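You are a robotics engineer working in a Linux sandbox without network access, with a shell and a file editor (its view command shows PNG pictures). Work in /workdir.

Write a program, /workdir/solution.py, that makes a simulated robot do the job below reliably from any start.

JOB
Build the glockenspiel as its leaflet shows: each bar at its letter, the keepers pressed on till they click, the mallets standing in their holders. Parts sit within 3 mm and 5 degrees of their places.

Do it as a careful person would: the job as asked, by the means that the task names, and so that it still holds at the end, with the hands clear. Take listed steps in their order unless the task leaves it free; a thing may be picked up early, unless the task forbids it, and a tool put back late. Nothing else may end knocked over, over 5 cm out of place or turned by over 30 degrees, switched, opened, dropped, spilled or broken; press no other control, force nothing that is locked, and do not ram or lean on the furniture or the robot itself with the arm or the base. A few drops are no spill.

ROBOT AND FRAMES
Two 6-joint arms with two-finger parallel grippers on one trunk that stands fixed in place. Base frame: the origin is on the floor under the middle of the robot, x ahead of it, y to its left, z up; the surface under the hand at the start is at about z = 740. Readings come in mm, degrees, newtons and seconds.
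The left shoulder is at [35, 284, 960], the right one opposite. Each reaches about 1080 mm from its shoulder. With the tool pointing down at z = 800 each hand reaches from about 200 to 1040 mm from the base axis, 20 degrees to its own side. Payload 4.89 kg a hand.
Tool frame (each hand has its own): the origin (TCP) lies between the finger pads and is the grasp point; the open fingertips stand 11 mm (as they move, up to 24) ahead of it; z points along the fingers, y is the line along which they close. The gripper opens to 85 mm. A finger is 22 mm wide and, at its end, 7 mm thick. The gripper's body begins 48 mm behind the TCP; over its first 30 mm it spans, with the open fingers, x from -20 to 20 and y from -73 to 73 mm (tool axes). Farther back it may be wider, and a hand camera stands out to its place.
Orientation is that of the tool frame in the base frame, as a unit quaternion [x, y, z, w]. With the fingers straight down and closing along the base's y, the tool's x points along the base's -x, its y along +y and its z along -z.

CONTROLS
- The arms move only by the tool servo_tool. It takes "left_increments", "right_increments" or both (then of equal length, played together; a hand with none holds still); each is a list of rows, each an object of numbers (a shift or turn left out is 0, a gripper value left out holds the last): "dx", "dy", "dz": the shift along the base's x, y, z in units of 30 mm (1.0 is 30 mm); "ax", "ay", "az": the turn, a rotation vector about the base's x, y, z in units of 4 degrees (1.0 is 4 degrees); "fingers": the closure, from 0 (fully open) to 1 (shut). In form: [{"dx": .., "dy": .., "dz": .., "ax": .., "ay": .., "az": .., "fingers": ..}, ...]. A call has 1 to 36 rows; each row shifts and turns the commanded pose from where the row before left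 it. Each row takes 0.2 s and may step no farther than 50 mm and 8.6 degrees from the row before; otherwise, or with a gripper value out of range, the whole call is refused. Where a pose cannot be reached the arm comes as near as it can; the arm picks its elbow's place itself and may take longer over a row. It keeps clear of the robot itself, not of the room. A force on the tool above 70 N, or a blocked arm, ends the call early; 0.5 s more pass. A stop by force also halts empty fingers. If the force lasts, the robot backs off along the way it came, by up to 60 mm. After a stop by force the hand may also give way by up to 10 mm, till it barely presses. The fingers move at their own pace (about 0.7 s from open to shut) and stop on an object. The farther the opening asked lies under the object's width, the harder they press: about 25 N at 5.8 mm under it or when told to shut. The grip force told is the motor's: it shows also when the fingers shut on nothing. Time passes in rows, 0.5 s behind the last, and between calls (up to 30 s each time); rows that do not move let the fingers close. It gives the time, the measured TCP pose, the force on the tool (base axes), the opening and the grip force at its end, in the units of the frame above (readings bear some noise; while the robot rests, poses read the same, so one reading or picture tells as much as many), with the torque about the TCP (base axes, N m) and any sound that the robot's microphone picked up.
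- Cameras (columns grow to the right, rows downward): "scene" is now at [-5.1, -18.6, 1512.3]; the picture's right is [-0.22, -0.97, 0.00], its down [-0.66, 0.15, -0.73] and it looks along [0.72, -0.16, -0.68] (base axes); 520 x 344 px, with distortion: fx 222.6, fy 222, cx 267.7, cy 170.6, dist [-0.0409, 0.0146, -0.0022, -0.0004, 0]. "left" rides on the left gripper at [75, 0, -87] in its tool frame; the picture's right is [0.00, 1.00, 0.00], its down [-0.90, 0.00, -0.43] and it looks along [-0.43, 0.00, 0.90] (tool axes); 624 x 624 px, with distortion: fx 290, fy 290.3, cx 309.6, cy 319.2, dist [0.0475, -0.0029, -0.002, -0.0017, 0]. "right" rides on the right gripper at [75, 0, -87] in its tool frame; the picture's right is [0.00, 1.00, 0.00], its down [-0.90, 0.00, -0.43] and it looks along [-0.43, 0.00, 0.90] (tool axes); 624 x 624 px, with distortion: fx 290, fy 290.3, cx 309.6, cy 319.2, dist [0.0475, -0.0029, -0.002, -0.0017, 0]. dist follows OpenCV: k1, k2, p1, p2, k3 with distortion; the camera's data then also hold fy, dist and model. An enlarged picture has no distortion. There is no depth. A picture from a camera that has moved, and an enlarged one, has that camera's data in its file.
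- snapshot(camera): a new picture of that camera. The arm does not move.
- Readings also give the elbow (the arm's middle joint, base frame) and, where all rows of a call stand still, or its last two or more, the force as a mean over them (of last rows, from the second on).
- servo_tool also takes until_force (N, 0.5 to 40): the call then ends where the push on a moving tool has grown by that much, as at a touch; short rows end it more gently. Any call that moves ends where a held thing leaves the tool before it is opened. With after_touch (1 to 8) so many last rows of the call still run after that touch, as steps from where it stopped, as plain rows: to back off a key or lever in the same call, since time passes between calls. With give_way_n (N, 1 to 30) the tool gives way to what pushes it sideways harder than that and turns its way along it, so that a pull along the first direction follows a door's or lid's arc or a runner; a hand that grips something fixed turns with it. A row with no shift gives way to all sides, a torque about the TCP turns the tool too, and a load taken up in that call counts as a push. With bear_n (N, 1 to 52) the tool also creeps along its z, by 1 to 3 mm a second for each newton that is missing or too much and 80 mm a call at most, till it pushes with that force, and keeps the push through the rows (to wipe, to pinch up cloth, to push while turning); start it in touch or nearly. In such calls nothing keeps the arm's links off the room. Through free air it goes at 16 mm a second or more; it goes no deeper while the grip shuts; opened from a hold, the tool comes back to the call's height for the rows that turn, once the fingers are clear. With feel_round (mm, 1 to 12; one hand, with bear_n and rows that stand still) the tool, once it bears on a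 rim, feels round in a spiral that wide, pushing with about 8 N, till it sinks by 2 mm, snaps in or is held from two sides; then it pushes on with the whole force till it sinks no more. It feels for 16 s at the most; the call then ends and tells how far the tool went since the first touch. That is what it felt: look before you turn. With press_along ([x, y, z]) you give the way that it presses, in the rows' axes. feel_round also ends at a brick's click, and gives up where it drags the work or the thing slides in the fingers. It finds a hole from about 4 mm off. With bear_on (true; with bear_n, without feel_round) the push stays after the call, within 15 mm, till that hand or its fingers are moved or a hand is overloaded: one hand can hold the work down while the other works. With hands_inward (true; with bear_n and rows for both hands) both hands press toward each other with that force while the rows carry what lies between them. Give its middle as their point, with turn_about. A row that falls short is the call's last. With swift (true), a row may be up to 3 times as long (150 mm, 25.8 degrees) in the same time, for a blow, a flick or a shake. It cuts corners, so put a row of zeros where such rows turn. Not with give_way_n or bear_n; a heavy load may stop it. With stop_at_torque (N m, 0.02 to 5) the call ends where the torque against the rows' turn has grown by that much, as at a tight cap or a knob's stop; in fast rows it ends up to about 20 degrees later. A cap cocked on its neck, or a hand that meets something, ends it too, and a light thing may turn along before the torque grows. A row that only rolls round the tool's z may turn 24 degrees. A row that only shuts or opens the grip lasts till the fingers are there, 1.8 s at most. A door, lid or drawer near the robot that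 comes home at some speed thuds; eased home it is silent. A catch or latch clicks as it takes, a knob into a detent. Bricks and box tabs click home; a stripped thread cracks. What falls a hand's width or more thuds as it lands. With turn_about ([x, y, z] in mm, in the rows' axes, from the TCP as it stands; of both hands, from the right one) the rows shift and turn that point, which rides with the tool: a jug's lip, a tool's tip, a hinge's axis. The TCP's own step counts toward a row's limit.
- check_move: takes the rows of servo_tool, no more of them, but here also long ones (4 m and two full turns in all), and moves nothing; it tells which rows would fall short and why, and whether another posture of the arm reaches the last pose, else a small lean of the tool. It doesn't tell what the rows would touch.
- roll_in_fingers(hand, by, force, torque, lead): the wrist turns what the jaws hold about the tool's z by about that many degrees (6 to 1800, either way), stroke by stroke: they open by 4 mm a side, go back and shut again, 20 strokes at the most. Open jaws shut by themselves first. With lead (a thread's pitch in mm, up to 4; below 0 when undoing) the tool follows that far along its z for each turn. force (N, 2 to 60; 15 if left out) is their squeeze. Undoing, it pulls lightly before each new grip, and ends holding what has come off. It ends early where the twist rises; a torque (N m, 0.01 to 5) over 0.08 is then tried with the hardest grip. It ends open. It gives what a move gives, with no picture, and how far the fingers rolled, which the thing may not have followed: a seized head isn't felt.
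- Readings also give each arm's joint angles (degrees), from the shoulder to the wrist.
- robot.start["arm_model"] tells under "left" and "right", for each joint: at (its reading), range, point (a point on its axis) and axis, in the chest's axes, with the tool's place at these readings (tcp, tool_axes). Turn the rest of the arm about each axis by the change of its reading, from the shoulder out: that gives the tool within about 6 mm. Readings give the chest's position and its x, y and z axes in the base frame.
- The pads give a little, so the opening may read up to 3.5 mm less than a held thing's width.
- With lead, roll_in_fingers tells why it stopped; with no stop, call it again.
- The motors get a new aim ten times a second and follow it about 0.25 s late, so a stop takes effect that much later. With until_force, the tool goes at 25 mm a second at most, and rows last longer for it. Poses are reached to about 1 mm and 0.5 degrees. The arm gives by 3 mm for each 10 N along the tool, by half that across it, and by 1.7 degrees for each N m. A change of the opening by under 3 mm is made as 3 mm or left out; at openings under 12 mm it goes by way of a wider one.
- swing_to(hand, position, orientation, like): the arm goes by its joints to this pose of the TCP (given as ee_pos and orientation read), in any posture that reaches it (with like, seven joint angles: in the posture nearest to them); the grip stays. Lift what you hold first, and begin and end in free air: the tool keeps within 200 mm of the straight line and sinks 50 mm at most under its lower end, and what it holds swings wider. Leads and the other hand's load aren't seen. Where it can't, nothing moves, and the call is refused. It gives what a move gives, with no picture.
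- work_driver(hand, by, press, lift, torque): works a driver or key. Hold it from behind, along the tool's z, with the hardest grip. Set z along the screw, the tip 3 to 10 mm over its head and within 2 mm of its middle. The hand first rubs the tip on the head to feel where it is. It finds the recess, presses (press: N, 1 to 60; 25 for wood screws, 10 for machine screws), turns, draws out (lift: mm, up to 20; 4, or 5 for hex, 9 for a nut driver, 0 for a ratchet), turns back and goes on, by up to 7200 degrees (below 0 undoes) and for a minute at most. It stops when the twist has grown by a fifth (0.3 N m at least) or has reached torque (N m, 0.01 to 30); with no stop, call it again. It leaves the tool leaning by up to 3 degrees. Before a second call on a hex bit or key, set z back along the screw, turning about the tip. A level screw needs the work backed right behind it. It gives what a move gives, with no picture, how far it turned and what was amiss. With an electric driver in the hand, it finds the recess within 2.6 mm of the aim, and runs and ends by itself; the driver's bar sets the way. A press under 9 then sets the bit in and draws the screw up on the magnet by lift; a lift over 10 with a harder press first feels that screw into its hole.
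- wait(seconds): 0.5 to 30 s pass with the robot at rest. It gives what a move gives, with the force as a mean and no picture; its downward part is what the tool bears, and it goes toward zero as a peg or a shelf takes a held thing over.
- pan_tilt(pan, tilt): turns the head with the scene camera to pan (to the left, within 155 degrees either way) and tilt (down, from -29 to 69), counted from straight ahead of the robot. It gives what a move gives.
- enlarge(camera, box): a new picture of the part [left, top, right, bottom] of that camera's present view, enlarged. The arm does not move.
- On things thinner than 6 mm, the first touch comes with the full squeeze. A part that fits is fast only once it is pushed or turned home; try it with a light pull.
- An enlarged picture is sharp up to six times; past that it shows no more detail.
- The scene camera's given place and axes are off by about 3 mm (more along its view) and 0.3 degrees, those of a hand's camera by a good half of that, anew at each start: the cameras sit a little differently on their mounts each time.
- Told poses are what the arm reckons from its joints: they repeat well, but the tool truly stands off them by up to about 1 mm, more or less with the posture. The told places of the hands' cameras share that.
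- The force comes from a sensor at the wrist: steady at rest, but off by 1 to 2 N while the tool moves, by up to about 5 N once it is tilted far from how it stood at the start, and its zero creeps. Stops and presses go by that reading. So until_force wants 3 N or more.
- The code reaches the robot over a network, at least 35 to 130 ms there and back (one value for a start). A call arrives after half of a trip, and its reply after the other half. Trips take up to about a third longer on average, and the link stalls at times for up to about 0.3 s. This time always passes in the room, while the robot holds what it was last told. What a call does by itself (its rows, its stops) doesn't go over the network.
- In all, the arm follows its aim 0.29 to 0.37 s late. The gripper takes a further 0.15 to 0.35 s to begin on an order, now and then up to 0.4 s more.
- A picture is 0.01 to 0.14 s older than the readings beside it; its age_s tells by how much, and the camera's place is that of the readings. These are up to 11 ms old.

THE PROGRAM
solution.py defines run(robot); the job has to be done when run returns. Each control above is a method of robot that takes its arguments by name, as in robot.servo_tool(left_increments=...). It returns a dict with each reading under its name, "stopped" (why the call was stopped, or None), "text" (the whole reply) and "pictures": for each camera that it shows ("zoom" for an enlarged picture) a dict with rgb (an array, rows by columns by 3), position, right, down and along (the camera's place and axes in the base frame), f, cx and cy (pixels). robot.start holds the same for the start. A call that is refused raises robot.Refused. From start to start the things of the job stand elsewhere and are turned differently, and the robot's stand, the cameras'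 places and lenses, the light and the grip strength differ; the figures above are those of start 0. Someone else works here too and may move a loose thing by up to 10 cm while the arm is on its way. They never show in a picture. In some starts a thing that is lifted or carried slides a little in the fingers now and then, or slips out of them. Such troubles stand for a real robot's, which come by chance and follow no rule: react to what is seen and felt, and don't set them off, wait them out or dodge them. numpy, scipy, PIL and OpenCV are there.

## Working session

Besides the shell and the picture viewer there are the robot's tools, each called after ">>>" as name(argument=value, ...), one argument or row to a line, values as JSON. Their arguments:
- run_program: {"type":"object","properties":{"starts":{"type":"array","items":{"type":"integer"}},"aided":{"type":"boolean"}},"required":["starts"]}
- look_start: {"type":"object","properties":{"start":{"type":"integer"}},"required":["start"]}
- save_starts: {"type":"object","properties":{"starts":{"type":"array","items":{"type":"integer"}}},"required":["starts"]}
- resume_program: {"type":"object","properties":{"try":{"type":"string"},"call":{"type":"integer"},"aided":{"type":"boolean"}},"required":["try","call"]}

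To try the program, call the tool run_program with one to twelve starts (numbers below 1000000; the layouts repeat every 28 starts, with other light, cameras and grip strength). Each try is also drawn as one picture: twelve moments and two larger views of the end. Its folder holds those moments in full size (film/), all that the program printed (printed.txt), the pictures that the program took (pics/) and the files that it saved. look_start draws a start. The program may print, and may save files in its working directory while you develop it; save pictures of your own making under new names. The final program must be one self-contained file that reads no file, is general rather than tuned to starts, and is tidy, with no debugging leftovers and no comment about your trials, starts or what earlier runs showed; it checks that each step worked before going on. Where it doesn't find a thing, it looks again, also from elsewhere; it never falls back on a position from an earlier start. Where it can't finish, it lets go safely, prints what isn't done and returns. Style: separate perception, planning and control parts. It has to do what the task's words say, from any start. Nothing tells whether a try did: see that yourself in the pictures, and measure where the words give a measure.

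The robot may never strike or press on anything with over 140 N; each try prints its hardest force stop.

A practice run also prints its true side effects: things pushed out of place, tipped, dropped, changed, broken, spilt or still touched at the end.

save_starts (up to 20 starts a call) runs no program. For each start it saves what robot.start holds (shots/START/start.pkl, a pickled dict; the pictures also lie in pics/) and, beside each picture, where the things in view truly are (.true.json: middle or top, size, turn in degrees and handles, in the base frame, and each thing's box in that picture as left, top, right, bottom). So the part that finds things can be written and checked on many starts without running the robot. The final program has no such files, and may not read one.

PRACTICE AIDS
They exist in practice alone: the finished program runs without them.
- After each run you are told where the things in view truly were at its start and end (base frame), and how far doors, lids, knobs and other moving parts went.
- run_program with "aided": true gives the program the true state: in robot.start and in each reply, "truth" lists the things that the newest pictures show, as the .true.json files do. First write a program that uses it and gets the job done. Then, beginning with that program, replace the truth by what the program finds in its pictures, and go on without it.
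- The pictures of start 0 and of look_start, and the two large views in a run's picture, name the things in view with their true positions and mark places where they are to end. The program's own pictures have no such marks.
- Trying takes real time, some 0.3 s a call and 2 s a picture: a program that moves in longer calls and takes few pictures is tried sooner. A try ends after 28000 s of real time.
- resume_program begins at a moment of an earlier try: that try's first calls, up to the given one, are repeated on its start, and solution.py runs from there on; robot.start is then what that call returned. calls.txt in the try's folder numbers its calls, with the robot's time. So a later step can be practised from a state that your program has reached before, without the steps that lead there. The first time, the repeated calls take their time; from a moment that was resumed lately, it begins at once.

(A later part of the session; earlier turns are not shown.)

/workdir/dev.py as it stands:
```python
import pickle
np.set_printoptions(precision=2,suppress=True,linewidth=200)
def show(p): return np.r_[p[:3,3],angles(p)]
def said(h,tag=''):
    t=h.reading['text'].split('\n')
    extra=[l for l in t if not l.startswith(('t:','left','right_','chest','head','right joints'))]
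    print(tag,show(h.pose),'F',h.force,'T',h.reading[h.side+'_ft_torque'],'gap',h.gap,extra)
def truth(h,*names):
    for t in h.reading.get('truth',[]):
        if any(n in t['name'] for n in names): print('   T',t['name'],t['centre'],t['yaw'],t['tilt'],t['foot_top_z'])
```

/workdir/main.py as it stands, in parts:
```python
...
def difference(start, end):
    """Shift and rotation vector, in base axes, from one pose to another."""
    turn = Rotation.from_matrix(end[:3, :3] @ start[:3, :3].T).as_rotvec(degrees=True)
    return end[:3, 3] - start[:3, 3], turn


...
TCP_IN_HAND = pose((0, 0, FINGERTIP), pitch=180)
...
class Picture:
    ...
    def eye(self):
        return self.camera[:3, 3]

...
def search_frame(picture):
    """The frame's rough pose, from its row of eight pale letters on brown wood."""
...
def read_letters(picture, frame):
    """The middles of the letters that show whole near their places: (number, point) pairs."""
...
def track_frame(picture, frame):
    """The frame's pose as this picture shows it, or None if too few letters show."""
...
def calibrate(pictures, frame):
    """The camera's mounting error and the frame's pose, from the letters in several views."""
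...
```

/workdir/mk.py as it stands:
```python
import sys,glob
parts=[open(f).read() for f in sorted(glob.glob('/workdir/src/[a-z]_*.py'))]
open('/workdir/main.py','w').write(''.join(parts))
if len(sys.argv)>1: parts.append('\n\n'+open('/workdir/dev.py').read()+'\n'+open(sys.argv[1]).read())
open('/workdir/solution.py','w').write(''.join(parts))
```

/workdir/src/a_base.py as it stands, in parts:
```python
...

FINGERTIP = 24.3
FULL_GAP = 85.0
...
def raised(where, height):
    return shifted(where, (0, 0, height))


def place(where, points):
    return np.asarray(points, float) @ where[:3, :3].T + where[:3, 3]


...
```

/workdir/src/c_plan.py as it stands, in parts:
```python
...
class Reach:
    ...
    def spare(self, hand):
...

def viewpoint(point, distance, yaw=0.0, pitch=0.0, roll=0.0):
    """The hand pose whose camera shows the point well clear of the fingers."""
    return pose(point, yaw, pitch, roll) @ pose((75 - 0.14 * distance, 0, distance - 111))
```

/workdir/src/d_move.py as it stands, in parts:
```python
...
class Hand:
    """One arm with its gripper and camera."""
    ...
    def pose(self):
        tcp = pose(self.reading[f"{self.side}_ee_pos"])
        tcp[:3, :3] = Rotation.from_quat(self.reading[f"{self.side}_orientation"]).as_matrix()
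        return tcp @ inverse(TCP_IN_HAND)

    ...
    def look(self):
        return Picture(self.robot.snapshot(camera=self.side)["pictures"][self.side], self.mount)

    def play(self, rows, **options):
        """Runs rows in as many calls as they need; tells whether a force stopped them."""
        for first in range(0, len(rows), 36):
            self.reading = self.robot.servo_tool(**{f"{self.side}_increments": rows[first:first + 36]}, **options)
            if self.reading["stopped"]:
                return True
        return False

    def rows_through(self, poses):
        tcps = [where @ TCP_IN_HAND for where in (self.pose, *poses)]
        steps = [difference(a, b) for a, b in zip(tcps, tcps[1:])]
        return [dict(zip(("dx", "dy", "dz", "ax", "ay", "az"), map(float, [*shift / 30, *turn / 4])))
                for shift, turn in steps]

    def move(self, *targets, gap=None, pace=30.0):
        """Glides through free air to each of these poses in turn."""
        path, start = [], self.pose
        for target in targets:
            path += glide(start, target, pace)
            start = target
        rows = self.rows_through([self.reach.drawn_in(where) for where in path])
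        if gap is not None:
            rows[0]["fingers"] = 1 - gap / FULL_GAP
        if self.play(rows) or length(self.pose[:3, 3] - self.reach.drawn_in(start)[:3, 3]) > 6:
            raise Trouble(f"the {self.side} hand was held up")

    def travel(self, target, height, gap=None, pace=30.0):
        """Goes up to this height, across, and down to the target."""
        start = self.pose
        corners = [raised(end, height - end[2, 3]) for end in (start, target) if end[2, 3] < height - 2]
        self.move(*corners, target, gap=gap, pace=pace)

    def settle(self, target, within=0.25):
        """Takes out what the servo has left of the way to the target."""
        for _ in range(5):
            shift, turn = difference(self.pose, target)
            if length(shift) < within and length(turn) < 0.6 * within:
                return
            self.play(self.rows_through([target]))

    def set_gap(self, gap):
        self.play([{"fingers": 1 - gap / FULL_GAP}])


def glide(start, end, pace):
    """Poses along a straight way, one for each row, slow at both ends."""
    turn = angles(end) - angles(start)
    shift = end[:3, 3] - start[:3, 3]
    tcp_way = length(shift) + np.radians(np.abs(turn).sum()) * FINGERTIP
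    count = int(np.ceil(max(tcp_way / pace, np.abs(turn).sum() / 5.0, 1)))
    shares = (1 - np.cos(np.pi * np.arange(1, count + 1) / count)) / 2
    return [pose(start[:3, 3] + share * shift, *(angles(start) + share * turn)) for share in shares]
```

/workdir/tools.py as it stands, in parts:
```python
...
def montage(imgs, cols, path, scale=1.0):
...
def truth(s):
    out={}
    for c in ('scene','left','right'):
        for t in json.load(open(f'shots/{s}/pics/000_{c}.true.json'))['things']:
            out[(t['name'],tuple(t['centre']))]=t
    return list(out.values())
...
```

>>> run_program(
  starts=[8],
  aided=true,
)

```text
start 8: the program ran to its end; ended at 110 s after 59 calls; force stops 0; side effects: none; picture: runs/011_start8/film.png
truly, at the start (base frame, mm): felt strip middle [813.0, -64.0, 753.0], turned -90.0 degrees; mallet middle [702.0, -43.0, 761.0], turned 0.0 degrees; felt strip middle [776.0, -64.0, 753.0], turned -90.0 degrees; mallet middle [737.0, -75.0, 761.0], turned 180.0 degrees; low c note bar middle [879.0, 223.0, 758.0], turned 0.0 degrees; d note bar middle [936.0, -351.0, 758.0], turned 0.0 degrees; e note bar middle [993.0, 223.0, 758.0], turned 0.0 degrees; f note bar middle [822.0, -351.0, 758.0], turned 0.0 degrees; g note bar middle [822.0, 223.0, 758.0], turned 0.0 degrees; a note bar middle [993.0, -351.0, 758.0], turned 0.0 degrees; b note bar middle [936.0, 223.0, 758.0], turned 0.0 degrees; high c note bar middle [879.0, -351.0, 758.0], turned 0.0 degrees; rubber keeper middle [745.0, 85.0, 755.0], turned -8.0 degrees; rubber keeper middle [780.0, -268.0, 755.0], turned 104.0 degrees; rubber keeper middle [718.0, 194.0, 755.0], turned -90.0 degrees; rubber keeper middle [764.0, 262.0, 755.0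], turned -72.0 degrees
truly, at the end (base frame, mm): felt strip middle [813.0, -64.0, 753.0], turned -90.0 degrees; mallet middle [702.0, -43.0, 761.0], turned 0.0 degrees; felt strip middle [776.0, -64.0, 753.0], turned -90.0 degrees; mallet middle [737.0, -75.0, 761.0], turned 180.0 degrees; low c note bar middle [879.0, 223.0, 758.0], turned 0.0 degrees; d note bar middle [936.0, -351.0, 758.0], turned 0.0 degrees; e note bar middle [993.0, 223.0, 758.0], turned 0.0 degrees; f note bar middle [822.0, -351.0, 758.0], turned 0.0 degrees; g note bar middle [822.0, 223.0, 758.0], turned 0.0 degrees; a note bar middle [993.0, -351.0, 758.0], turned 0.0 degrees; b note bar middle [936.0, 223.0, 758.0], turned 0.0 degrees; high c note bar middle [879.0, -351.0, 758.0], turned 0.0 degrees; rubber keeper middle [780.0, -268.0, 755.0], turned 104.0 degrees; rubber keeper middle [718.0, -322.0, 755.0], turned -90.0 degrees; rubber keeper middle [758.0, -365.0, 755.0], turned -90.0 degrees; rubber keeper middle [718.0, -408.0, 755.0], turned -90.0 degrees
  -0.13   0.     0.  ]
right [882.15 -98.85 869.9    0.     0.11  -0.11] 1 [0, 1, 2, 3, 4, 5, 6, 7]
right [853.79 -91.21 869.84   0.11 -28.49   0.44] 164 [0, 1, 2, 3, 4, 5, 6, 7]
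right [863.29 -48.31 859.9   80.02   0.22  -0.26] 18 [3, 4, 5, 6, 7]
right [ 887.83 -129.95  858.75    0.11  -10.07   22.21] 110 [0, 1, 2, 3, 4, 5, 6, 7]
right [ 802.96 -140.4   838.14   -0.     19.81    0.  ] -117 [1, 2, 3]
right [ 869.03 -135.84  859.9   -79.77    0.18   -0.15] 52 [3, 4]
[ 3.13  1.02  0.77 -0.07  0.1  -0.06] [942.19 -46.91 760.63  -0.06   0.     0.  ]
    [ 0.03 -0.01 -0.28  0.01  0.    0.  ]
    [-0.06 -0.02  0.06 -0.02  0.    0.  ]
    [-0.02  0.1   0.11  0.07  0.    0.  ]
    [-0.04 -0.02  0.13 -0.02  0.    0.  ]
    [-0.01 -0.11  0.04 -0.04  0.    0.  ]
    None
   settle [0.5  0.17 0.13] [ 0.23 -0.11  0.11]
   settle [-0.6   0.23 -0.17] [-0.34 -0.11  0.11]
   settle [ 0.01 -0.18 -0.07] [0.34 0.34 0.11]
   settle [ 0.15 -0.67 -0.07] [-0.34 -0.    0.11]
touch [860.55 -85.7  759.3    0.46   0.12  -0.23] F [-0.3  0.3  0.6] T [-0.04, -0.04, 0.0] gap 0.0 ["stopped in row 21 (right hand): the force on the tool changed by as much as was asked; the commanded pose now lies on the row's line, as far along as the tool got"]
   plate by touch - vision -1.3282597105234117
left [847.95  22.05 870.2   -0.11   0.11   0.11] -40 [0, 1, 2, 3, 4, 5, 6, 7]
left [856.51  -6.61 869.45  -0.11 -28.02   0.03] 116 [0, 1, 2, 3, 4, 5, 6]
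left [860.17  42.69 860.2   79.86  -0.01  -0.16] 14 [0, 1, 2, 3, 4]
left [889.58  33.1  857.54   0.6   -9.69 -21.67] 80 [0, 1, 2, 3, 4, 5, 6, 7]
left [777.61  71.56 838.72  -0.05  19.7   -0.36] -153 [4, 5]
left [824.25 -24.93 859.1  -80.02   0.41  -0.05] -27 [0, 1, 2, 3, 4]
[ 1.46  0.02  0.25 -0.    0.02 -0.01] [941.47 -44.95 760.06  -0.02   0.     0.  ]
    [-0.05  0.   -0.    0.01  0.    0.  ]
    [-0.17 -0.05  0.16 -0.01  0.    0.  ]
    [0.01 0.07 0.06 0.02 0.   0.  ]
    [ 0.11 -0.07 -0.1   0.02  0.    0.  ]
    None
    [0.05 0.06 0.   0.01 0.   0.  ]
   settle [0.69 0.33 0.16] [-0.34  0.23 -0.11]
   settle [-0.61 -0.42 -0.04] [ 0.23  0.23 -0.11]
   settle [-0.17  0.78  0.36] [ 0.23 -0.34 -0.11]
   settle [ 0.69 -0.42 -1.24] [-0.23  0.23  0.34]
touch [859.75  -6.4  759.2    0.11   0.34   0.23] F [0.3 0.1 1.2] T [-0.02, 0.0, 0.01] gap 0.0 ["stopped in row 18 (left hand): the force on the tool changed by as much as was asked; the commanded pose now lies on the row's line, as far along as the tool got"]
   plate by touch - vision -0.8599919559835598
```

```bash
cd /workdir; cat runs/011_start8/printed.txt | cut -c1-200
```

```text
frame [940.73 -50.67 761.    -0.13   0.     0.  ]
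right [882.15 -98.85 869.9    0.     0.11  -0.11] 1 [0, 1, 2, 3, 4, 5, 6, 7]
right [853.79 -91.21 869.84   0.11 -28.49   0.44] 164 [0, 1, 2, 3, 4, 5, 6, 7]
right [863.29 -48.31 859.9   80.02   0.22  -0.26] 18 [3, 4, 5, 6, 7]
right [ 887.83 -129.95  858.75    0.11  -10.07   22.21] 110 [0, 1, 2, 3, 4, 5, 6, 7]
right [ 802.96 -140.4   838.14   -0.     19.81    0.  ] -117 [1, 2, 3]
right [ 869.03 -135.84  859.9   -79.77    0.18   -0.15] 52 [3, 4]
[ 3.13  1.02  0.77 -0.07  0.1  -0.06] [942.19 -46.91 760.63  -0.06   0.     0.  ]
    [ 0.03 -0.01 -0.28  0.01  0.    0.  ]
    [-0.06 -0.02  0.06 -0.02  0.    0.  ]
    [-0.02  0.1   0.11  0.07  0.    0.  ]
    [-0.04 -0.02  0.13 -0.02  0.    0.  ]
    [-0.01 -0.11  0.04 -0.04  0.    0.  ]
    None
   settle [0.5  0.17 0.13] [ 0.23 -0.11  0.11]
   settle [-0.6   0.23 -0.17] [-0.34 -0.11  0.11]
   settle [ 0.01 -0.18 -0.07] [0.34 0.34 0.11]
   settle [ 0.15 -0.67 -0.07] [-0.34 -0.    0.11]
touch [860.55 -85.7  759.3    0.46   0.12  -0.23] F [-0.3  0.3  0.6] T [-0.04, -0.04, 0.0] gap 0.0 ["stopped in row 21 (right hand): the force on the tool changed by as much as was asked; the commande
   plate by touch - vision -1.3282597105234117
left [847.95  22.05 870.2   -0.11   0.11   0.11] -40 [0, 1, 2, 3, 4, 5, 6, 7]
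left [856.51  -6.61 869.45  -0.11 -28.02   0.03] 116 [0, 1, 2, 3, 4, 5, 6]
left [860.17  42.69 860.2   79.86  -0.01  -0.16] 14 [0, 1, 2, 3, 4]
left [889.58  33.1  857.54   0.6   -9.69 -21.67] 80 [0, 1, 2, 3, 4, 5, 6, 7]
left [777.61  71.56 838.72  -0.05  19.7   -0.36] -153 [4, 5]
left [824.25 -24.93 859.1  -80.02   0.41  -0.05] -27 [0, 1, 2, 3, 4]
[ 1.46  0.02  0.25 -0.    0.02 -0.01] [941.47 -44.95 760.06  -0.02   0.     0.  ]
    [-0.05  0.   -0.    0.01  0.    0.  ]
    [-0.17 -0.05  0.16 -0.01  0.    0.  ]
    [0.01 0.07 0.06 0.02 0.   0.  ]
    [ 0.11 -0.07 -0.1   0.02  0.    0.  ]
    None
    [0.05 0.06 0.   0.01 0.   0.  ]
   settle [0.69 0.33 0.16] [-0.34  0.23 -0.11]
   settle [-0.61 -0.42 -0.04] [ 0.23  0.23 -0.11]
   settle [-0.17  0.78  0.36] [ 0.23 -0.34 -0.11]
   settle [ 0.69 -0.42 -1.24] [-0.23  0.23  0.34]
touch [859.75  -6.4  759.2    0.11   0.34   0.23] F [0.3 0.1 1.2] T [-0.02, 0.0, 0.01] gap 0.0 ["stopped in row 18 (left hand): the force on the tool changed by as much as was asked; the commanded pos
   plate by touch - vision -0.8599919559835598
```

```bash
cd /workdir; cat > e2.py <<'EOF'
def run(robot):
    h=Hand(robot,'right'); cmd=[h.pose@TCP_IN_HAND]; log=[]
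    def rows(rs,tag,**kw):
        for r in rs:
            c=cmd[0].copy()
            c[:3,3]+=30*np.array([r.get(k,0) for k in ('dx','dy','dz')])
            c[:3,:3]=Rotation.from_rotvec(4*np.array([r.get(k,0) for k in ('ax','ay','az')]),degrees=True).as_matrix()@c[:3,:3]
            cmd[0]=c
        h.play(rs,**kw)
        s,t=difference(cmd[0],h.pose@TCP_IN_HAND)
        print(tag,s,t,h.reading['right_joint angles'])
        log.append((tag,s,t))
    rows([{'dx':25/30,'dz':-15/30,'dy':8/30,'ay':-0.3}]*11,'big')
    for i in range(2): rows([{}],'zero')
    for i in range(10): rows([{'dz':-0.25/30}],'z-.25')
    for i in range(6): rows([{'dz':-1/30}],'z-1')
    for i in range(6): rows([{'dz':-3/30}],'z-3')
    for i in range(4):
        rows([{'dz':10/30}],'z+10'); rows([{'dz':-10/30}],'z-10')
    for i in range(3):
        rows([{'dz':2/30}]*5,'z+2x5'); rows([{'dz':-2/30}]*5,'z-2x5')
    for i in range(3):
        rows([{'dz':.5/30}]*20,'z+.5x20'); rows([{'dz':-.5/30}]*20,'z-.5x20')
    for i in range(8): rows([{'dy':0.25/30}],'y+.25')
    for i in range(8): rows([{'az':0.1/4}],'az+.1')
    for i in range(3):
        rows([{'dz':5/30}]*2+[{}]*3,'z+5x2,000'); rows([{'dz':-5/30}]*2+[{}]*3,'z-5x2,000')
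    pickle.dump(log,open('log.pkl','wb'))
EOF
python3 mk.py e2.py
```

```text
(no output)
```

>>> run_program(
  starts=[8],
  aided=true,
)

```text
start 8: the program ran to its end; ended at 93 s after 67 calls; force stops 0; side effects: none; picture: runs/012_start8/film.png
truly, at the start (base frame, mm): felt strip middle [813.0, -64.0, 753.0], turned -90.0 degrees; mallet middle [702.0, -43.0, 761.0], turned 0.0 degrees; felt strip middle [776.0, -64.0, 753.0], turned -90.0 degrees; mallet middle [737.0, -75.0, 761.0], turned 180.0 degrees; low c note bar middle [879.0, 223.0, 758.0], turned 0.0 degrees; d note bar middle [936.0, -351.0, 758.0], turned 0.0 degrees; e note bar middle [993.0, 223.0, 758.0], turned 0.0 degrees; f note bar middle [822.0, -351.0, 758.0], turned 0.0 degrees; g note bar middle [822.0, 223.0, 758.0], turned 0.0 degrees; a note bar middle [993.0, -351.0, 758.0], turned 0.0 degrees; b note bar middle [936.0, 223.0, 758.0], turned 0.0 degrees; high c note bar middle [879.0, -351.0, 758.0], turned 0.0 degrees; rubber keeper middle [745.0, 85.0, 755.0], turned -8.0 degrees; rubber keeper middle [780.0, -268.0, 755.0], turned 104.0 degrees; rubber keeper middle [718.0, 194.0, 755.0], turned -90.0 degrees; rubber keeper middle [764.0, 262.0, 755.0], turned -72.0 degrees
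truly, at the end (base frame, mm): felt strip middle [813.0, -64.0, 753.0], turned -90.0 degrees; mallet middle [702.0, -43.0, 761.0], turned 0.0 degrees; felt strip middle [776.0, -64.0, 753.0], turned -90.0 degrees; mallet middle [737.0, -75.0, 761.0], turned 180.0 degrees; low c note bar middle [879.0, 223.0, 758.0], turned 0.0 degrees; d note bar middle [936.0, -351.0, 758.0], turned 0.0 degrees; e note bar middle [993.0, 223.0, 758.0], turned 0.0 degrees; g note bar middle [822.0, 223.0, 758.0], turned 0.0 degrees; a note bar middle [993.0, -351.0, 758.0], turned 0.0 degrees; b note bar middle [936.0, 223.0, 758.0], turned 0.0 degrees; rubber keeper middle [745.0, 85.0, 755.0], turned -8.0 degrees; rubber keeper middle [718.0, 194.0, 755.0], turned -90.0 degrees; rubber keeper middle [764.0, 262.0, 755.0], turned -72.0 degrees; rubber keeper middle [717.0, 292.0, 755.0], turned -3.0 degrees; glockenspiel board middle [853.0, -64.0, 750.0], turned -90.0 degrees; glockenspiel frame middle [931.0, -64.0, 776.0], turned -90.0 degrees
01 -0.12] [17.5, 52.1, 0.0, 66.4, 131.0, 94.0, 17.3]
z+.5x20 [0.2 0.4 0. ] [ 0.   -0.01 -0.12] [17.6, 51.5, 0.0, 66.0, 130.0, 94.0, 17.4]
z-.5x20 [0.2 0.3 0.9] [ 0.   -0.01 -0.12] [17.6, 52.1, 0.0, 66.3, 130.9, 94.0, 17.4]
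z+.5x20 [-0.1 -0.   0.7] [ 0.   -0.01 -0.12] [17.6, 51.4, 0.0, 66.0, 130.0, 94.0, 17.4]
z-.5x20 [ 0.1 -0.2  0.2] [ 0.   -0.01 -0.12] [17.5, 52.1, 0.0, 66.3, 131.0, 94.0, 17.3]
z+.5x20 [ 0.1 -0.3  0.9] [ 0.   -0.01 -0.12] [17.5, 51.4, 0.0, 66.0, 130.0, 94.0, 17.3]
z-.5x20 [ 0.1 -0.5  0.4] [ 0.   -0.01 -0.12] [17.5, 52.1, 0.0, 66.4, 131.0, 94.0, 17.3]
y+.25 [0.2  0.25 0.4 ] [ 0.   -0.01 -0.12] [17.6, 52.1, 0.0, 66.2, 131.0, 94.0, 17.4]
y+.25 [ 0.2 -0.   0.4] [ 0.   -0.01 -0.12] [17.6, 52.1, 0.0, 66.2, 131.0, 94.0, 17.4]
y+.25 [ 0.2  -0.25  0.4 ] [ 0.   -0.01 -0.12] [17.6, 52.1, 0.0, 66.2, 131.0, 94.0, 17.4]
y+.25 [ 0.2 -0.5  0.4] [ 0.   -0.01 -0.12] [17.6, 52.1, 0.0, 66.2, 131.0, 94.0, 17.4]
y+.25 [ 0.2  -0.75  0.4 ] [ 0.   -0.01 -0.12] [17.6, 52.1, 0.0, 66.2, 131.0, 94.0, 17.4]
y+.25 [ 0.3 -0.   0.7] [ 0.   -0.01 -0.12] [17.7, 52.2, 0.0, 66.1, 130.9, 94.1, 17.5]
y+.25 [ 0.3  -0.25  0.7 ] [ 0.   -0.01 -0.12] [17.7, 52.2, 0.0, 66.1, 130.9, 94.1, 17.5]
y+.25 [ 0.3 -0.5  0.7] [ 0.   -0.01 -0.12] [17.7, 52.2, 0.0, 66.1, 130.9, 94.1, 17.5]
az+.1 [ 0.3 -0.5  0.7] [ 0.   -0.01 -0.22] [17.7, 52.2, 0.0, 66.1, 130.9, 94.1, 17.4]
az+.1 [ 0.3 -0.6  0.7] [-0.07 -0.01  0.25] [17.6, 52.2, 0.0, 66.2, 131.0, 93.9, 16.9]
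az+.1 [ 0.3 -0.5  0.7] [-0.07 -0.01  0.15] [17.6, 52.2, 0.0, 66.1, 131.0, 93.9, 16.9]
az+.1 [ 0.3 -0.6  0.7] [-0.07 -0.01  0.05] [17.6, 52.2, 0.0, 66.1, 131.0, 93.9, 16.9]
az+.1 [ 0.3 -0.5  0.7] [-0.07 -0.01 -0.05] [17.6, 52.2, 0.0, 66.1, 131.0, 93.9, 16.9]
az+.1 [ 0.3 -0.5  0.7] [-0.07 -0.01 -0.15] [17.6, 52.2, 0.0, 66.1, 131.0, 93.9, 16.9]
az+.1 [ 0.3 -0.6  0.7] [-0.   -0.01  0.22] [17.6, 52.2, 0.0, 66.2, 131.0, 93.8, 16.4]
az+.1 [ 0.3 -0.6  0.7] [-0.   -0.01  0.12] [17.6, 52.2, 0.0, 66.2, 131.0, 93.8, 16.4]
z+5x2,000 [ 0.5 -0.4  0.8] [-0.   -0.01  0.12] [17.6, 51.5, 0.0, 65.9, 130.0, 93.8, 16.4]
z-5x2,000 [-0.6 -0.3  0.9] [-0.   -0.01  0.12] [17.6, 52.1, 0.0, 66.4, 131.1, 93.8, 16.4]
z+5x2,000 [ 0.1 -0.3  0.7] [-0.   -0.01  0.12] [17.6, 51.4, 0.0, 65.9, 130.0, 93.8, 16.4]
z-5x2,000 [-0.1 -0.3  0.7] [-0.   -0.01  0.12] [17.6, 52.1, 0.0, 66.2, 131.0, 93.8, 16.4]
z+5x2,000 [ 0.  -0.6  0.5] [-0.   -0.01  0.12] [17.6, 51.4, 0.0, 65.9, 130.0, 93.8, 16.4]
z-5x2,000 [ 0.3 -0.5  0.8] [-0.   -0.01  0.12] [17.6, 52.1, 0.0, 66.2, 131.0, 93.8, 16.4]
```

```bash
cd /workdir; head -52 runs/012_start8/printed.txt | cut -c1-200
```

```text
big [ 0.5 -0.2 -0.6] [ 0.    0.1  -0.12] [17.5, 50.4, 0.0, 65.3, 128.2, 94.0, 17.3]
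zero [ 0.3 -0.  -0.4] [ 0.   -0.01 -0.12] [17.6, 50.4, 0.0, 65.5, 128.4, 94.0, 17.3]
zero [ 0.4 -0.  -0.4] [ 0.   -0.01 -0.12] [17.5, 50.4, 0.0, 65.5, 128.4, 94.0, 17.3]
z-.25 [ 0.3  -0.   -0.15] [ 0.   -0.01 -0.12] [17.6, 50.4, 0.0, 65.5, 128.4, 94.0, 17.3]
z-.25 [ 0.3 -0.   0.1] [ 0.   -0.01 -0.12] [17.5, 50.4, 0.0, 65.5, 128.4, 94.0, 17.3]
z-.25 [ 0.3  -0.    0.35] [ 0.   -0.01 -0.12] [17.5, 50.4, 0.0, 65.5, 128.4, 94.0, 17.3]
z-.25 [ 0.3 -0.   0.6] [ 0.   -0.01 -0.12] [17.5, 50.4, 0.0, 65.5, 128.4, 94.0, 17.3]
z-.25 [ 0.3  -0.    0.85] [ 0.   -0.01 -0.12] [17.5, 50.4, 0.0, 65.5, 128.4, 94.0, 17.3]
z-.25 [ 0.1 -0.   0.2] [ 0.   -0.01 -0.12] [17.5, 50.4, 0.0, 65.5, 128.5, 94.0, 17.3]
z-.25 [ 0.1  -0.    0.45] [ 0.   -0.01 -0.12] [17.5, 50.4, 0.0, 65.5, 128.5, 94.0, 17.3]
z-.25 [ 0.  -0.   0.7] [ 0.   -0.01 -0.12] [17.5, 50.4, 0.0, 65.5, 128.5, 94.0, 17.3]
z-.25 [ 0.1  -0.    0.95] [ 0.   -0.01 -0.12] [17.5, 50.4, 0.0, 65.5, 128.5, 94.0, 17.3]
z-.25 [ 0.  -0.   1.2] [ 0.   -0.01 -0.12] [17.5, 50.4, 0.0, 65.5, 128.5, 94.0, 17.3]
z-1 [ 0.2 -0.1  1.1] [ 0.   -0.01 -0.12] [17.5, 50.5, 0.0, 65.5, 128.6, 94.0, 17.3]
z-1 [ 0.2 -0.2  1.1] [ 0.   -0.01 -0.12] [17.5, 50.6, 0.0, 65.6, 128.8, 94.0, 17.3]
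z-1 [0.  0.1 1. ] [ 0.   -0.01 -0.12] [17.5, 50.6, 0.0, 65.6, 128.9, 94.0, 17.3]
z-1 [ 0.  -0.   0.8] [ 0.   -0.01 -0.12] [17.5, 50.7, 0.0, 65.7, 129.0, 94.0, 17.3]
z-1 [ 0.2 -0.   1.1] [ 0.   -0.01 -0.12] [17.5, 50.8, 0.0, 65.7, 129.1, 94.0, 17.3]
z-1 [ 0.1 -0.3  0.9] [ 0.   -0.01 -0.12] [17.5, 50.8, 0.0, 65.8, 129.2, 94.0, 17.3]
z-3 [ 0.1 -0.1  0.7] [ 0.   -0.01 -0.12] [17.5, 51.0, 0.0, 65.9, 129.5, 94.0, 17.3]
z-3 [ 0.1 -0.1  0.8] [ 0.   -0.01 -0.12] [17.5, 51.3, 0.0, 66.0, 129.8, 94.0, 17.3]
z-3 [ 0.2 -0.   0.5] [ 0.   -0.01 -0.12] [17.5, 51.5, 0.0, 66.1, 130.1, 94.0, 17.3]
z-3 [ 0.3 -0.2  0.5] [ 0.   -0.01 -0.12] [17.5, 51.7, 0.0, 66.2, 130.4, 94.0, 17.3]
z-3 [ 0.1 -0.2  0.5] [ 0.   -0.01 -0.12] [17.5, 51.9, 0.0, 66.2, 130.7, 94.0, 17.3]
z-3 [ 0.1 -0.3  0.3] [ 0.   -0.01 -0.12] [17.5, 52.1, 0.0, 66.3, 131.0, 94.0, 17.3]
z+10 [ 0.1 -0.5  0.9] [ 0.   -0.01 -0.12] [17.5, 51.4, 0.0, 66.1, 130.0, 94.0, 17.3]
z-10 [ 0.  -0.3  0.2] [ 0.   -0.01 -0.12] [17.5, 52.1, 0.0, 66.3, 131.0, 94.0, 17.3]
z+10 [ 0.2 -0.4  0.9] [ 0.   -0.01 -0.12] [17.5, 51.4, 0.0, 66.0, 130.0, 94.0, 17.3]
z-10 [ 0.3 -0.4  0.2] [ 0.   -0.01 -0.12] [17.5, 52.1, 0.0, 66.3, 131.0, 94.0, 17.3]
z+10 [ 0.4 -0.3  0.9] [ 0.   -0.01 -0.12] [17.5, 51.4, 0.0, 66.0, 130.0, 94.0, 17.3]
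z-10 [-0.6 -0.   0.3] [ 0.   -0.01 -0.12] [17.6, 52.0, 0.0, 66.5, 131.1, 94.0, 17.3]
z+10 [-0.2 -0.2  0.8] [ 0.   -0.01 -0.12] [17.5, 51.3, 0.0, 66.2, 130.1, 94.0, 17.3]
z-10 [-0.4 -0.3 -0.1] [ 0.   -0.01 -0.12] [17.5, 52.1, 0.0, 66.4, 131.1, 94.0, 17.3]
z+2x5 [-0.3 -0.2  0.8] [ 0.   -0.01 -0.12] [17.5, 51.3, 0.0, 66.1, 130.0, 94.0, 17.3]
z-2x5 [ 0.  -0.2  1.1] [ 0.   -0.01 -0.12] [17.5, 52.0, 0.0, 66.4, 131.0, 94.0, 17.3]
z+2x5 [-0.2 -0.2  0.2] [ 0.   -0.01 -0.12] [17.5, 51.4, 0.0, 66.1, 130.1, 94.0, 17.3]
z-2x5 [-0.2 -0.2  0.3] [ 0.   -0.01 -0.12] [17.5, 52.1, 0.0, 66.4, 131.0, 94.0, 17.3]
z+2x5 [ 0.2 -0.3  0.1] [ 0.   -0.01 -0.12] [17.5, 51.4, 0.0, 66.1, 130.1, 94.0, 17.3]
z-2x5 [-0.1 -0.3  0.6] [ 0.   -0.01 -0.12] [17.5, 52.1, 0.0, 66.4, 131.0, 94.0, 17.3]
z+.5x20 [0.2 0.4 0. ] [ 0.   -0.01 -0.12] [17.6, 51.5, 0.0, 66.0, 130.0, 94.0, 17.4]
z-.5x20 [0.2 0.3 0.9] [ 0.   -0.01 -0.12] [17.6, 52.1, 0.0, 66.3, 130.9, 94.0, 17.4]
z+.5x20 [-0.1 -0.   0.7] [ 0.   -0.01 -0.12] [17.6, 51.4, 0.0, 66.0, 130.0, 94.0, 17.4]
z-.5x20 [ 0.1 -0.2  0.2] [ 0.   -0.01 -0.12] [17.5, 52.1, 0.0, 66.3, 131.0, 94.0, 17.3]
z+.5x20 [ 0.1 -0.3  0.9] [ 0.   -0.01 -0.12] [17.5, 51.4, 0.0, 66.0, 130.0, 94.0, 17.3]
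z-.5x20 [ 0.1 -0.5  0.4] [ 0.   -0.01 -0.12] [17.5, 52.1, 0.0, 66.4, 131.0, 94.0, 17.3]
y+.25 [0.2  0.25 0.4 ] [ 0.   -0.01 -0.12] [17.6, 52.1, 0.0, 66.2, 131.0, 94.0, 17.4]
y+.25 [ 0.2 -0.   0.4] [ 0.   -0.01 -0.12] [17.6, 52.1, 0.0, 66.2, 131.0, 94.0, 17.4]
y+.25 [ 0.2  -0.25  0.4 ] [ 0.   -0.01 -0.12] [17.6, 52.1, 0.0, 66.2, 131.0, 94.0, 17.4]
y+.25 [ 0.2 -0.5  0.4] [ 0.   -0.01 -0.12] [17.6, 52.1, 0.0, 66.2, 131.0, 94.0, 17.4]
y+.25 [ 0.2  -0.75  0.4 ] [ 0.   -0.01 -0.12] [17.6, 52.1, 0.0, 66.2, 131.0, 94.0, 17.4]
y+.25 [ 0.3 -0.   0.7] [ 0.   -0.01 -0.12] [17.7, 52.2, 0.0, 66.1, 130.9, 94.1, 17.5]
y+.25 [ 0.3  -0.25  0.7 ] [ 0.   -0.01 -0.12] [17.7, 52.2, 0.0, 66.1, 130.9, 94.1, 17.5]
```

```bash
cd /workdir; python3 - <<'EOF'
s=open('src/d_move.py').read()
a=s.index('    def settle'); b=s.index('    def set_gap')
s=s[:a]+'''    def settle(self, target):
        """Takes out what is left of the way to the target, in the servo's smallest steps."""
        for _ in range(4):
            shift, turn = difference(self.pose @ TCP_IN_HAND, target @ TCP_IN_HAND)
            shift = np.round(shift / SERVO_SHIFT) * SERVO_SHIFT * (np.abs(shift) > 0.6 * SERVO_SHIFT)
            turn = np.round(turn / SERVO_TURN) * SERVO_TURN * (np.abs(turn) > 0.6 * SERVO_TURN)
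            if not (shift.any() or turn.any()):
                return
            self.play([row(shift, turn), {}])

'''+s[b:]
a=s.index('        steps = [difference'); b=s.index('    def move')
s=s[:a]+'''        return [row(*difference(a, b)) for a, b in zip(tcps, tcps[1:])]

'''+s[b:]
s=s.replace('''def glide(''','''def row(shift, turn=(0, 0, 0)):
    values = [*np.divide(shift, 30), *np.divide(turn, 4)]
    return {name: float(value) for name, value in zip(("dx", "dy", "dz", "ax", "ay", "az"), values)}


def glide(''')
open('src/d_move.py','w').write(s)
s=open('src/a_base.py').read().replace('FINGERTIP = 24.3','FINGERTIP = 23.6\nSERVO_SHIFT, SERVO_TURN = 1.0, 0.5')
open('src/a_base.py','w').write(s)
s=open('src/c_plan.py').read()
a=s.index('def viewpoint')
s=s[:a]+'''def viewpoint(reach, point, distance, yaw=0.0, pitch=0.0, roll=0.0):
    """The hand pose whose camera shows the point clear of the fingers, leaning back if it must."""
    upright = pose((0, 0, 0), yaw, pitch, roll) @ pose((75 - 0.14 * distance, 0, distance - 111))
    inward = reach.base - point
    heading = np.degrees(np.arctan2(inward[1], inward[0]))
    for lean in range(0, 41, 4):
        hand = pose(point, heading, lean) @ pose(yaw=-heading) @ upright
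        if reach.spare(hand) > 12:
            break
    return hand
'''
open('src/c_plan.py','w').write(s)
EOF
cat > e1.py <<'EOF'
def run(robot):
    H={s:Hand(robot,s) for s in ('right','left')}
    r,l=H['right'],H['left']
    l.move(pose((480,480,1020)),gap=0)
    r.move(viewpoint(r.reach,(830,-160,760),340),gap=0)
    frame=search_frame(r.look())
    out={}
    for h,side in ((r,-1),(l,1)):
        pics=[]
        mid=place(frame,(-80,40*side,0))
        for d,y,p,ro in ((210,0,0,0),(210,80,0,0),(210,0,-32,0),(210,0,-10,-25*side),(210,-80,0,0)):
            h.move(viewpoint(h.reach,mid,d,y,p,ro)); pics.append(h.look())
        h.mount,frame=calibrate(pics,frame); print(h.mount,show(frame),[len(read_letters(p,frame)) for p in pics])
        spot=pose(place(frame,(-82,38*side,6)),0)
        h.travel(spot,860)
        e=difference(h.pose,spot); h.settle(spot); print('   settle',*e,*difference(h.pose,spot))
        h.play([{'dz':-0.5/30}]*24,until_force=4); print('   plate by touch - vision %.2f'%(h.pose[2,3]-frame[2,3]),h.force)
        h.move(raised(spot,100))
        for y in ((-305,-20) if side<0 else (270,)):
            h.move(viewpoint(h.reach,place(frame,(-90,y,0)),320)); h.look()
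        for pt,d,y,p in (((-190,240*side-18,0),200,0,0),((-40,287*side-18,0),230,0,-10)):
            h.move(viewpoint(h.reach,place(frame,pt),d,y,p)); h.look()
        if side<0:
            h.move(viewpoint(h.reach,place(frame,(-160,-18,0)),220)); h.look()
            if frame[0,3]<900 and frame[1,3]<-230:
                spot=pose(place(frame,(-72,0,8)))
                h.travel(spot,860)
                for f in (8,14,22):
                    h.play([{'dx':0.5/30}]*20,until_force=f); said(h,'push')
                h.move(spot); h.move(viewpoint(h.reach,mid,210)); print(show(track_frame(h.look(),frame))-show(frame))
        h.move(pose((480,480*side,1020)))
        out[h.side]=(h.mount,frame)
    pickle.dump(out,open('cal.pkl','wb'))
EOF
python3 mk.py e1.py
```

```text
(no output)
```

>>> run_program(
  starts=[0,5,11,18],
  aided=true,
)

```text
start 0: the program crashed; ended at 53 s after 27 calls; force stops 0; side effects: gl frame is still touched; picture: runs/013_start0/film.png
truly, at the start (base frame, mm): felt strip middle [763.0, -264.0, 753.0], turned -90.0 degrees; mallet middle [652.0, -243.0, 761.0], turned 0.0 degrees; felt strip middle [726.0, -264.0, 753.0], turned -90.0 degrees; mallet middle [687.0, -275.0, 761.0], turned 180.0 degrees; low c note bar middle [829.0, 23.0, 758.0], turned 0.0 degrees; d note bar middle [886.0, -551.0, 758.0], turned 0.0 degrees; e note bar middle [943.0, 23.0, 758.0], turned 0.0 degrees; f note bar middle [772.0, -551.0, 758.0], turned 0.0 degrees; g note bar middle [772.0, 23.0, 758.0], turned 0.0 degrees; a note bar middle [943.0, -551.0, 758.0], turned 0.0 degrees; b note bar middle [886.0, 23.0, 758.0], turned 0.0 degrees; high c note bar middle [829.0, -551.0, 758.0], turned 0.0 degrees; rubber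 keeper middle [708.0, -49.0, 755.0], turned -90.0 degrees; rubber keeper middle [731.0, -452.0, 755.0], turned 2.0 degrees; rubber keeper middle [668.0, -6.0, 755.0], turned -90.0 degrees; rubber keeper middle [668.0, -522.0, 755.0], turned -90.0 degrees
truly, at the end (base frame, mm): felt strip middle [763.0, -264.0, 753.0], turned -90.0 degrees; mallet middle [652.0, -243.0, 761.0], turned 0.0 degrees; felt strip middle [726.0, -264.0, 753.0], turned -90.0 degrees; mallet middle [687.0, -275.0, 761.0], turned 180.0 degrees; low c note bar middle [829.0, 23.0, 758.0], turned 0.0 degrees; e note bar middle [943.0, 23.0, 758.0], turned 0.0 degrees; g note bar middle [772.0, 23.0, 758.0], turned 0.0 degrees; b note bar middle [886.0, 23.0, 758.0], turned 0.0 degrees; rubber keeper middle [708.0, -49.0, 755.0], turned -90.0 degrees; rubber keeper middle [668.0, -6.0, 755.0], turned -90.0 degrees; rubber keeper middle [730.0, 17.0, 755.0], turned 18.0 degrees; rubber keeper middle [651.0, 53.0, 755.0], turned -131.0 degrees; glockenspiel board middle [803.0, -264.0, 750.0], turned -90.0 degrees; glockenspiel frame middle [881.0, -264.0, 776.0], turned -90.0 degrees; glockenspiel leaflet middle [1121.0, -323.0, 873.0], turned -95.0 degrees
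[-0.69 -0.03 -2.83  0.02 -0.07 -0.06] [ 891.86 -246.62  760.99   -0.03    0.      0.  ] [8, 5, 8, 8, 3]
   settle [ 0.29 -0.32  0.39] [-0.11  0.11 -0.  ] [ 0.29 -0.32  0.39] [-0.11  0.11 -0.  ]
   plate by touch - vision -0.99 [0.5 0.  1. ]
Traceback (most recent call last):
  File "solution.py", line 439, in run
    h.travel(spot,860)
    ~~~~~~~~^^^^^^^^^^
  File "solution.py", line 371, in travel
    self.move(*corners, target, gap=gap, pace=pace)
    ~~~~~~~~~^^^^^^^^^^^^^^^^^^^^^^^^^^^^^^^^^^^^^^
  File "solution.py", line 365, in move
    raise Trouble(f"the {self.side} hand was held up")
<run_path>.Trouble: the right hand was held up

start 5: the program ran to its end; ended at 106 s after 51 calls; force stops 0; side effects: none; picture: runs/013_start5/film.png
truly, at the start (base frame, mm): felt strip middle [813.0, -164.0, 753.0], turned -90.0 degrees; mallet middle [702.0, -143.0, 761.0], turned 0.0 degrees; felt strip middle [776.0, -164.0, 753.0], turned -90.0 degrees; mallet middle [737.0, -175.0, 761.0], turned 180.0 degrees; low c note bar middle [879.0, 123.0, 758.0], turned 0.0 degrees; d note bar middle [936.0, -451.0, 758.0], turned 0.0 degrees; e note bar middle [993.0, 123.0, 758.0], turned 0.0 degrees; f note bar middle [822.0, -451.0, 758.0], turned 0.0 degrees; g note bar middle [822.0, 123.0, 758.0], turned 0.0 degrees; a note bar middle [993.0, -451.0, 758.0], turned 0.0 degrees; b note bar middle [936.0, 123.0, 758.0], turned 0.0 degrees; high c note bar middle [879.0, -451.0, 758.0], turned 0.0 degrees; rubber keeper middle [752.0, 72.0, 755.0], turned 129.0 degrees; rubber keeper middle [769.0, -404.0, 755.0], turned 175.0 degrees; rubber keeper middle [709.0, 120.0, 755.0], turned -98.0 degrees; rubber keeper middle [718.0, -422.0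, 755.0], turned -90.0 degrees
truly, at the end (base frame, mm): felt strip middle [813.0, -164.0, 753.0], turned -90.0 degrees; mallet middle [702.0, -143.0, 761.0], turned 0.0 degrees; felt strip middle [776.0, -164.0, 753.0], turned -90.0 degrees; mallet middle [737.0, -175.0, 761.0], turned 180.0 degrees; low c note bar middle [879.0, 123.0, 758.0], turned 0.0 degrees; d note bar middle [936.0, -451.0, 758.0], turned 0.0 degrees; e note bar middle [993.0, 123.0, 758.0], turned 0.0 degrees; f note bar middle [822.0, -451.0, 758.0], turned 0.0 degrees; g note bar middle [822.0, 123.0, 758.0], turned 0.0 degrees; a note bar middle [993.0, -451.0, 758.0], turned 0.0 degrees; b note bar middle [936.0, 123.0, 758.0], turned 0.0 degrees; high c note bar middle [879.0, -451.0, 758.0], turned 0.0 degrees; rubber keeper middle [769.0, -404.0, 755.0], turned 175.0 degrees; rubber keeper middle [718.0, -422.0, 755.0], turned -90.0 degrees; rubber keeper middle [721.0, -541.0, 747.0], turned -112.0 degrees
[ 0.56 -3.26  0.09  0.15 -0.07 -0.07] [ 940.99 -144.81  760.57   -0.2     0.      0.  ] [8, 7, 8, 8, 3]
   settle [-0.2   0.24 -0.03] [-0.11 -0.11 -0.11] [-0.2   0.24 -0.03] [-0.11 -0.11 -0.11]
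   plate by touch - vision -0.97 [ 0.2 -0.1  1. ]
[-0.    0.02 -1.13 -0.    0.01  0.01] [ 940.47 -144.9   760.7    -0.1     0.      0.  ] [6, 6, 6, 7, 5]
   settle [ 30.69 -20.31   0.1 ] [0.11 0.11 0.34] [ 25.25 -16.82   0.4 ] [ 0.34  0.46 -0.11]
   plate by touch - vision -5.90 [0.7 0.1 0.8]

start 11: the program crashed; ended at 89 s after 40 calls; force stops 0; side effects: none; picture: runs/013_start11/film.png
truly, at the start (base frame, mm): felt strip middle [813.0, -214.0, 753.0], turned -90.0 degrees; mallet middle [702.0, -193.0, 761.0], turned 0.0 degrees; felt strip middle [776.0, -214.0, 753.0], turned -90.0 degrees; mallet middle [737.0, -225.0, 761.0], turned -180.0 degrees; low c note bar middle [879.0, 73.0, 758.0], turned 0.0 degrees; d note bar middle [936.0, -501.0, 758.0], turned 0.0 degrees; e note bar middle [993.0, 73.0, 758.0], turned 0.0 degrees; f note bar middle [822.0, -501.0, 758.0], turned 0.0 degrees; g note bar middle [822.0, 73.0, 758.0], turned 0.0 degrees; a note bar middle [993.0, -501.0, 758.0], turned 0.0 degrees; b note bar middle [936.0, 73.0, 758.0], turned 0.0 degrees; high c note bar middle [879.0, -501.0, 758.0], turned 0.0 degrees; rubber keeper middle [737.0, -1.0, 755.0], turned 32.0 degrees; rubber keeper middle [718.0, 44.0, 755.0], turned -90.0 degrees; rubber keeper middle [718.0, -472.0, 755.0], turned -90.0 degrees; rubber keeper middle [758.0, 87.0, 755.0], turned -90.0 degrees
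truly, at the end (base frame, mm): felt strip middle [798.0, -249.0, 753.0], turned -90.0 degrees; mallet middle [702.0, -193.0, 761.0], turned 0.0 degrees; felt strip middle [776.0, -214.0, 753.0], turned -90.0 degrees; mallet middle [737.0, -225.0, 761.0], turned -180.0 degrees; low c note bar middle [879.0, 73.0, 758.0], turned 0.0 degrees; d note bar middle [936.0, -501.0, 758.0], turned 0.0 degrees; e note bar middle [993.0, 73.0, 758.0], turned 0.0 degrees; f note bar middle [822.0, -501.0, 758.0], turned 0.0 degrees; g note bar middle [822.0, 73.0, 758.0], turned 0.0 degrees; a note bar middle [993.0, -501.0, 758.0], turned 0.0 degrees; b note bar middle [936.0, 73.0, 758.0], turned 0.0 degrees; high c note bar middle [879.0, -501.0, 758.0], turned 0.0 degrees; rubber keeper middle [737.0, -1.0, 755.0], turned 32.0 degrees; rubber keeper middle [780.0, -391.0, 755.0], turned 127.0 degrees; rubber keeper middle [711.0, -592.0, 746.0], turned -2.0 degrees; glockenspiel board middle [853.0, -214.0, 750.0], turned -90.0 degrees
[-0.18  0.45 -0.04 -0.03  0.08  0.09] [ 939.98 -196.09  760.14   -0.      0.      0.  ] [8, 6, 8, 8, 4]
   settle [ 0.33 -0.39  0.44] [-0.    0.11  0.46] [ 0.29 -0.39  0.34] [0.   0.23 0.  ]
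   plate by touch - vision -0.24 [0.3 0.3 1.1]
[ 0.62  0.75 -0.43 -0.05 -0.03 -0.04] [ 941.5  -195.55  760.93   -0.06    0.      0.  ] [8, 6, 7, 8, 5]
Traceback (most recent call last):
  File "solution.py", line 428, in run
    e=difference(h.pose,spot); h.settle(spot); print('   settle',*e,*difference(h.pose,spot))
                               ~~~~~~~~^^^^^^
  File "solution.py", line 381, in settle
    self.play([row(shift, turn), {}])
    ~~~~~~~~~^^^^^^^^^^^^^^^^^^^^^^^^
  File "solution.py", line 346, in play
    self.reading = self.robot.servo_tool(**{f"{self.side}_increments": rows[first:first + 36]}, **options)
                   ~~~~~~~~~~~~~~~~~~~~~^^^^^^^^^^^^^^^^^^^^^^^^^^^^^^^^^^^^^^^^^^^^^^^^^^^^^^^^^^^^^^^^^^
Refused: row 1 steps farther than a row can; nothing moved

start 18: the program crashed; ended at 85 s after 40 calls; force stops 0; side effects: none; picture: runs/013_start18/film.png
truly, at the start (base frame, mm): felt strip middle [810.0, -237.0, 753.0], turned 92.0 degrees; mallet middle [702.0, -193.0, 761.0], turned 0.0 degrees; felt strip middle [776.0, -214.0, 753.0], turned -90.0 degrees; mallet middle [737.0, -225.0, 761.0], turned 180.0 degrees; low c note bar middle [879.0, 73.0, 758.0], turned 0.0 degrees; d note bar middle [936.0, -501.0, 758.0], turned 0.0 degrees; e note bar middle [993.0, 73.0, 758.0], turned 0.0 degrees; f note bar middle [822.0, -501.0, 758.0], turned 0.0 degrees; g note bar middle [822.0, 73.0, 758.0], turned 0.0 degrees; a note bar middle [993.0, -501.0, 758.0], turned 0.0 degrees; b note bar middle [936.0, 73.0, 758.0], turned 0.0 degrees; high c note bar middle [879.0, -501.0, 758.0], turned 0.0 degrees; rubber keeper middle [758.0, 1.0, 755.0], turned -90.0 degrees; rubber keeper middle [769.0,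 -456.0, 755.0], turned -78.0 degrees; rubber keeper middle [709.0, 70.0, 755.0], turned 122.0 degrees; rubber keeper middle [718.0, -472.0, 755.0], turned -90.0 degrees
truly, at the end (base frame, mm): felt strip middle [810.0, -237.0, 753.0], turned 92.0 degrees; mallet middle [702.0, -193.0, 761.0], turned 0.0 degrees; felt strip middle [776.0, -214.0, 753.0], turned -90.0 degrees; mallet middle [737.0, -225.0, 761.0], turned 180.0 degrees; low c note bar middle [879.0, 73.0, 758.0], turned 0.0 degrees; d note bar middle [936.0, -501.0, 758.0], turned 0.0 degrees; e note bar middle [993.0, 73.0, 758.0], turned 0.0 degrees; f note bar middle [822.0, -501.0, 758.0], turned 0.0 degrees; g note bar middle [822.0, 73.0, 758.0], turned 0.0 degrees; a note bar middle [993.0, -501.0, 758.0], turned 0.0 degrees; b note bar middle [936.0, 73.0, 758.0], turned 0.0 degrees; high c note bar middle [879.0, -501.0, 758.0], turned 0.0 degrees; rubber keeper middle [758.0, 1.0, 755.0], turned -90.0 degrees; rubber keeper middle [718.0, -472.0, 755.0], turned -90.0 degrees; rubber keeper middle [718.0, -558.0, 755.0], turned -90.0 degrees; glockenspiel board middle [853.0, -214.0, 750.0], turned -90.0 degrees
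[-0.2   0.14  1.16 -0.01 -0.03 -0.  ] [ 941.65 -194.5   760.82    0.02    0.      0.  ] [8, 4, 7, 8, 1]
   settle [ 0.57 -0.28  0.02] [-0.11  0.23  0.11] [-0.23  0.12 -0.18] [-0.11  0.23  0.23]
   plate by touch - vision -0.72 [-0.4  0.   1.1]
[-2.09  0.19  1.49 -0.01  0.05  0.1 ] [ 940.35 -195.17  760.44    0.12    0.      0.  ] [8, 6, 5, 8, 5]
Traceback (most recent call last):
  File "solution.py", line 428, in run
    e=difference(h.pose,spot); h.settle(spot); print('   settle',*e,*difference(h.pose,spot))
                               ~~~~~~~~^^^^^^
  File "solution.py", line 381, in settle
    self.play([row(shift, turn), {}])
    ~~~~~~~~~^^^^^^^^^^^^^^^^^^^^^^^^
  File "solution.py", line 346, in play
    self.reading = self.robot.servo_tool(**{f"{self.side}_increments": rows[first:first + 36]}, **options)
                   ~~~~~~~~~~~~~~~~~~~~~^^^^^^^^^^^^^^^^^^^^^^^^^^^^^^^^^^^^^^^^^^^^^^^^^^^^^^^^^^^^^^^^^^
Refused: row 1 steps farther than a row can; nothing moved
```

```bash
cd /workdir; python3 - <<'EOF'
from tools import *
for s in range(28):
    T=truth(s); f=[t['centre'] for t in T if t['name']=='felt strip']; ref=np.array(min(f)[:2])+[37,0]
    K=[t for t in T if 'keeper' in t['name']]
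    odd=[(list(np.array(t['centre'])-[*ref,0]),t['tilt'],t['foot_top_z']) for t in K if t['tilt'] or t['centre'][2]!=755]
    P=np.array([t['centre'][:2] for t in K]); D=np.linalg.norm(P[:,None]-P,axis=2)+np.eye(len(P))*999
    print(s,len(K),round(D.min()),[([int(v) for v in a],b,c) for a,b,c in odd])
import os
for r in ('013_start5','013_start11'):
    print(sorted(f for f in os.listdir(f'runs/{r}/pics') if f.endswith('png')))
ims=[]
for r in ('013_start5','013_start11'):
    fs=sorted(glob.glob(f'runs/{r}/pics/*right.png'))[7:12]
    ims+=[np.array(Image.open(f))[:400,:,:3] for f in fs]
montage([ims[i] for i in (0,1,2,5,6,7,3,4,9)],3,'v/a.png',1)
EOF
```

```text
0 4 59 []
1 4 89 []
2 4 59 []
3 4 36 []
4 4 115 []
5 4 54 []
6 4 46 []
7 4 70 []
8 4 82 []
9 4 82 []
10 4 38 []
11 4 49 []
12 4 82 []
13 4 93 []
14 4 72 []
15 4 63 []
16 4 36 []
17 4 80 []
18 4 53 []
19 4 59 []
20 4 100 []
21 4 58 []
22 4 74 []
23 4 70 []
24 4 89 []
25 4 79 []
26 4 82 []
27 4 82 []
['000_left.png', '000_right.png', '000_scene.png', '004_right.png', '006_right.png', '009_right.png', '012_right.png', '014_right.png', '017_right.png', '024_right.png', '027_right.png', '029_right.png', '031_right.png', '034_right.png', '038_left.png', '040_left.png', '043_left.png', '045_left.png', '048_left.png', '059_left.png', '062_left.png', '064_left.png']
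['000_left.png', '000_right.png', '000_scene.png', '004_right.png', '006_right.png', '009_right.png', '012_right.png', '014_right.png', '017_right.png', '025_right.png', '028_right.png', '030_right.png', '032_right.png', '035_right.png', '039_left.png', '042_left.png', '045_left.png', '047_left.png', '050_left.png']
```

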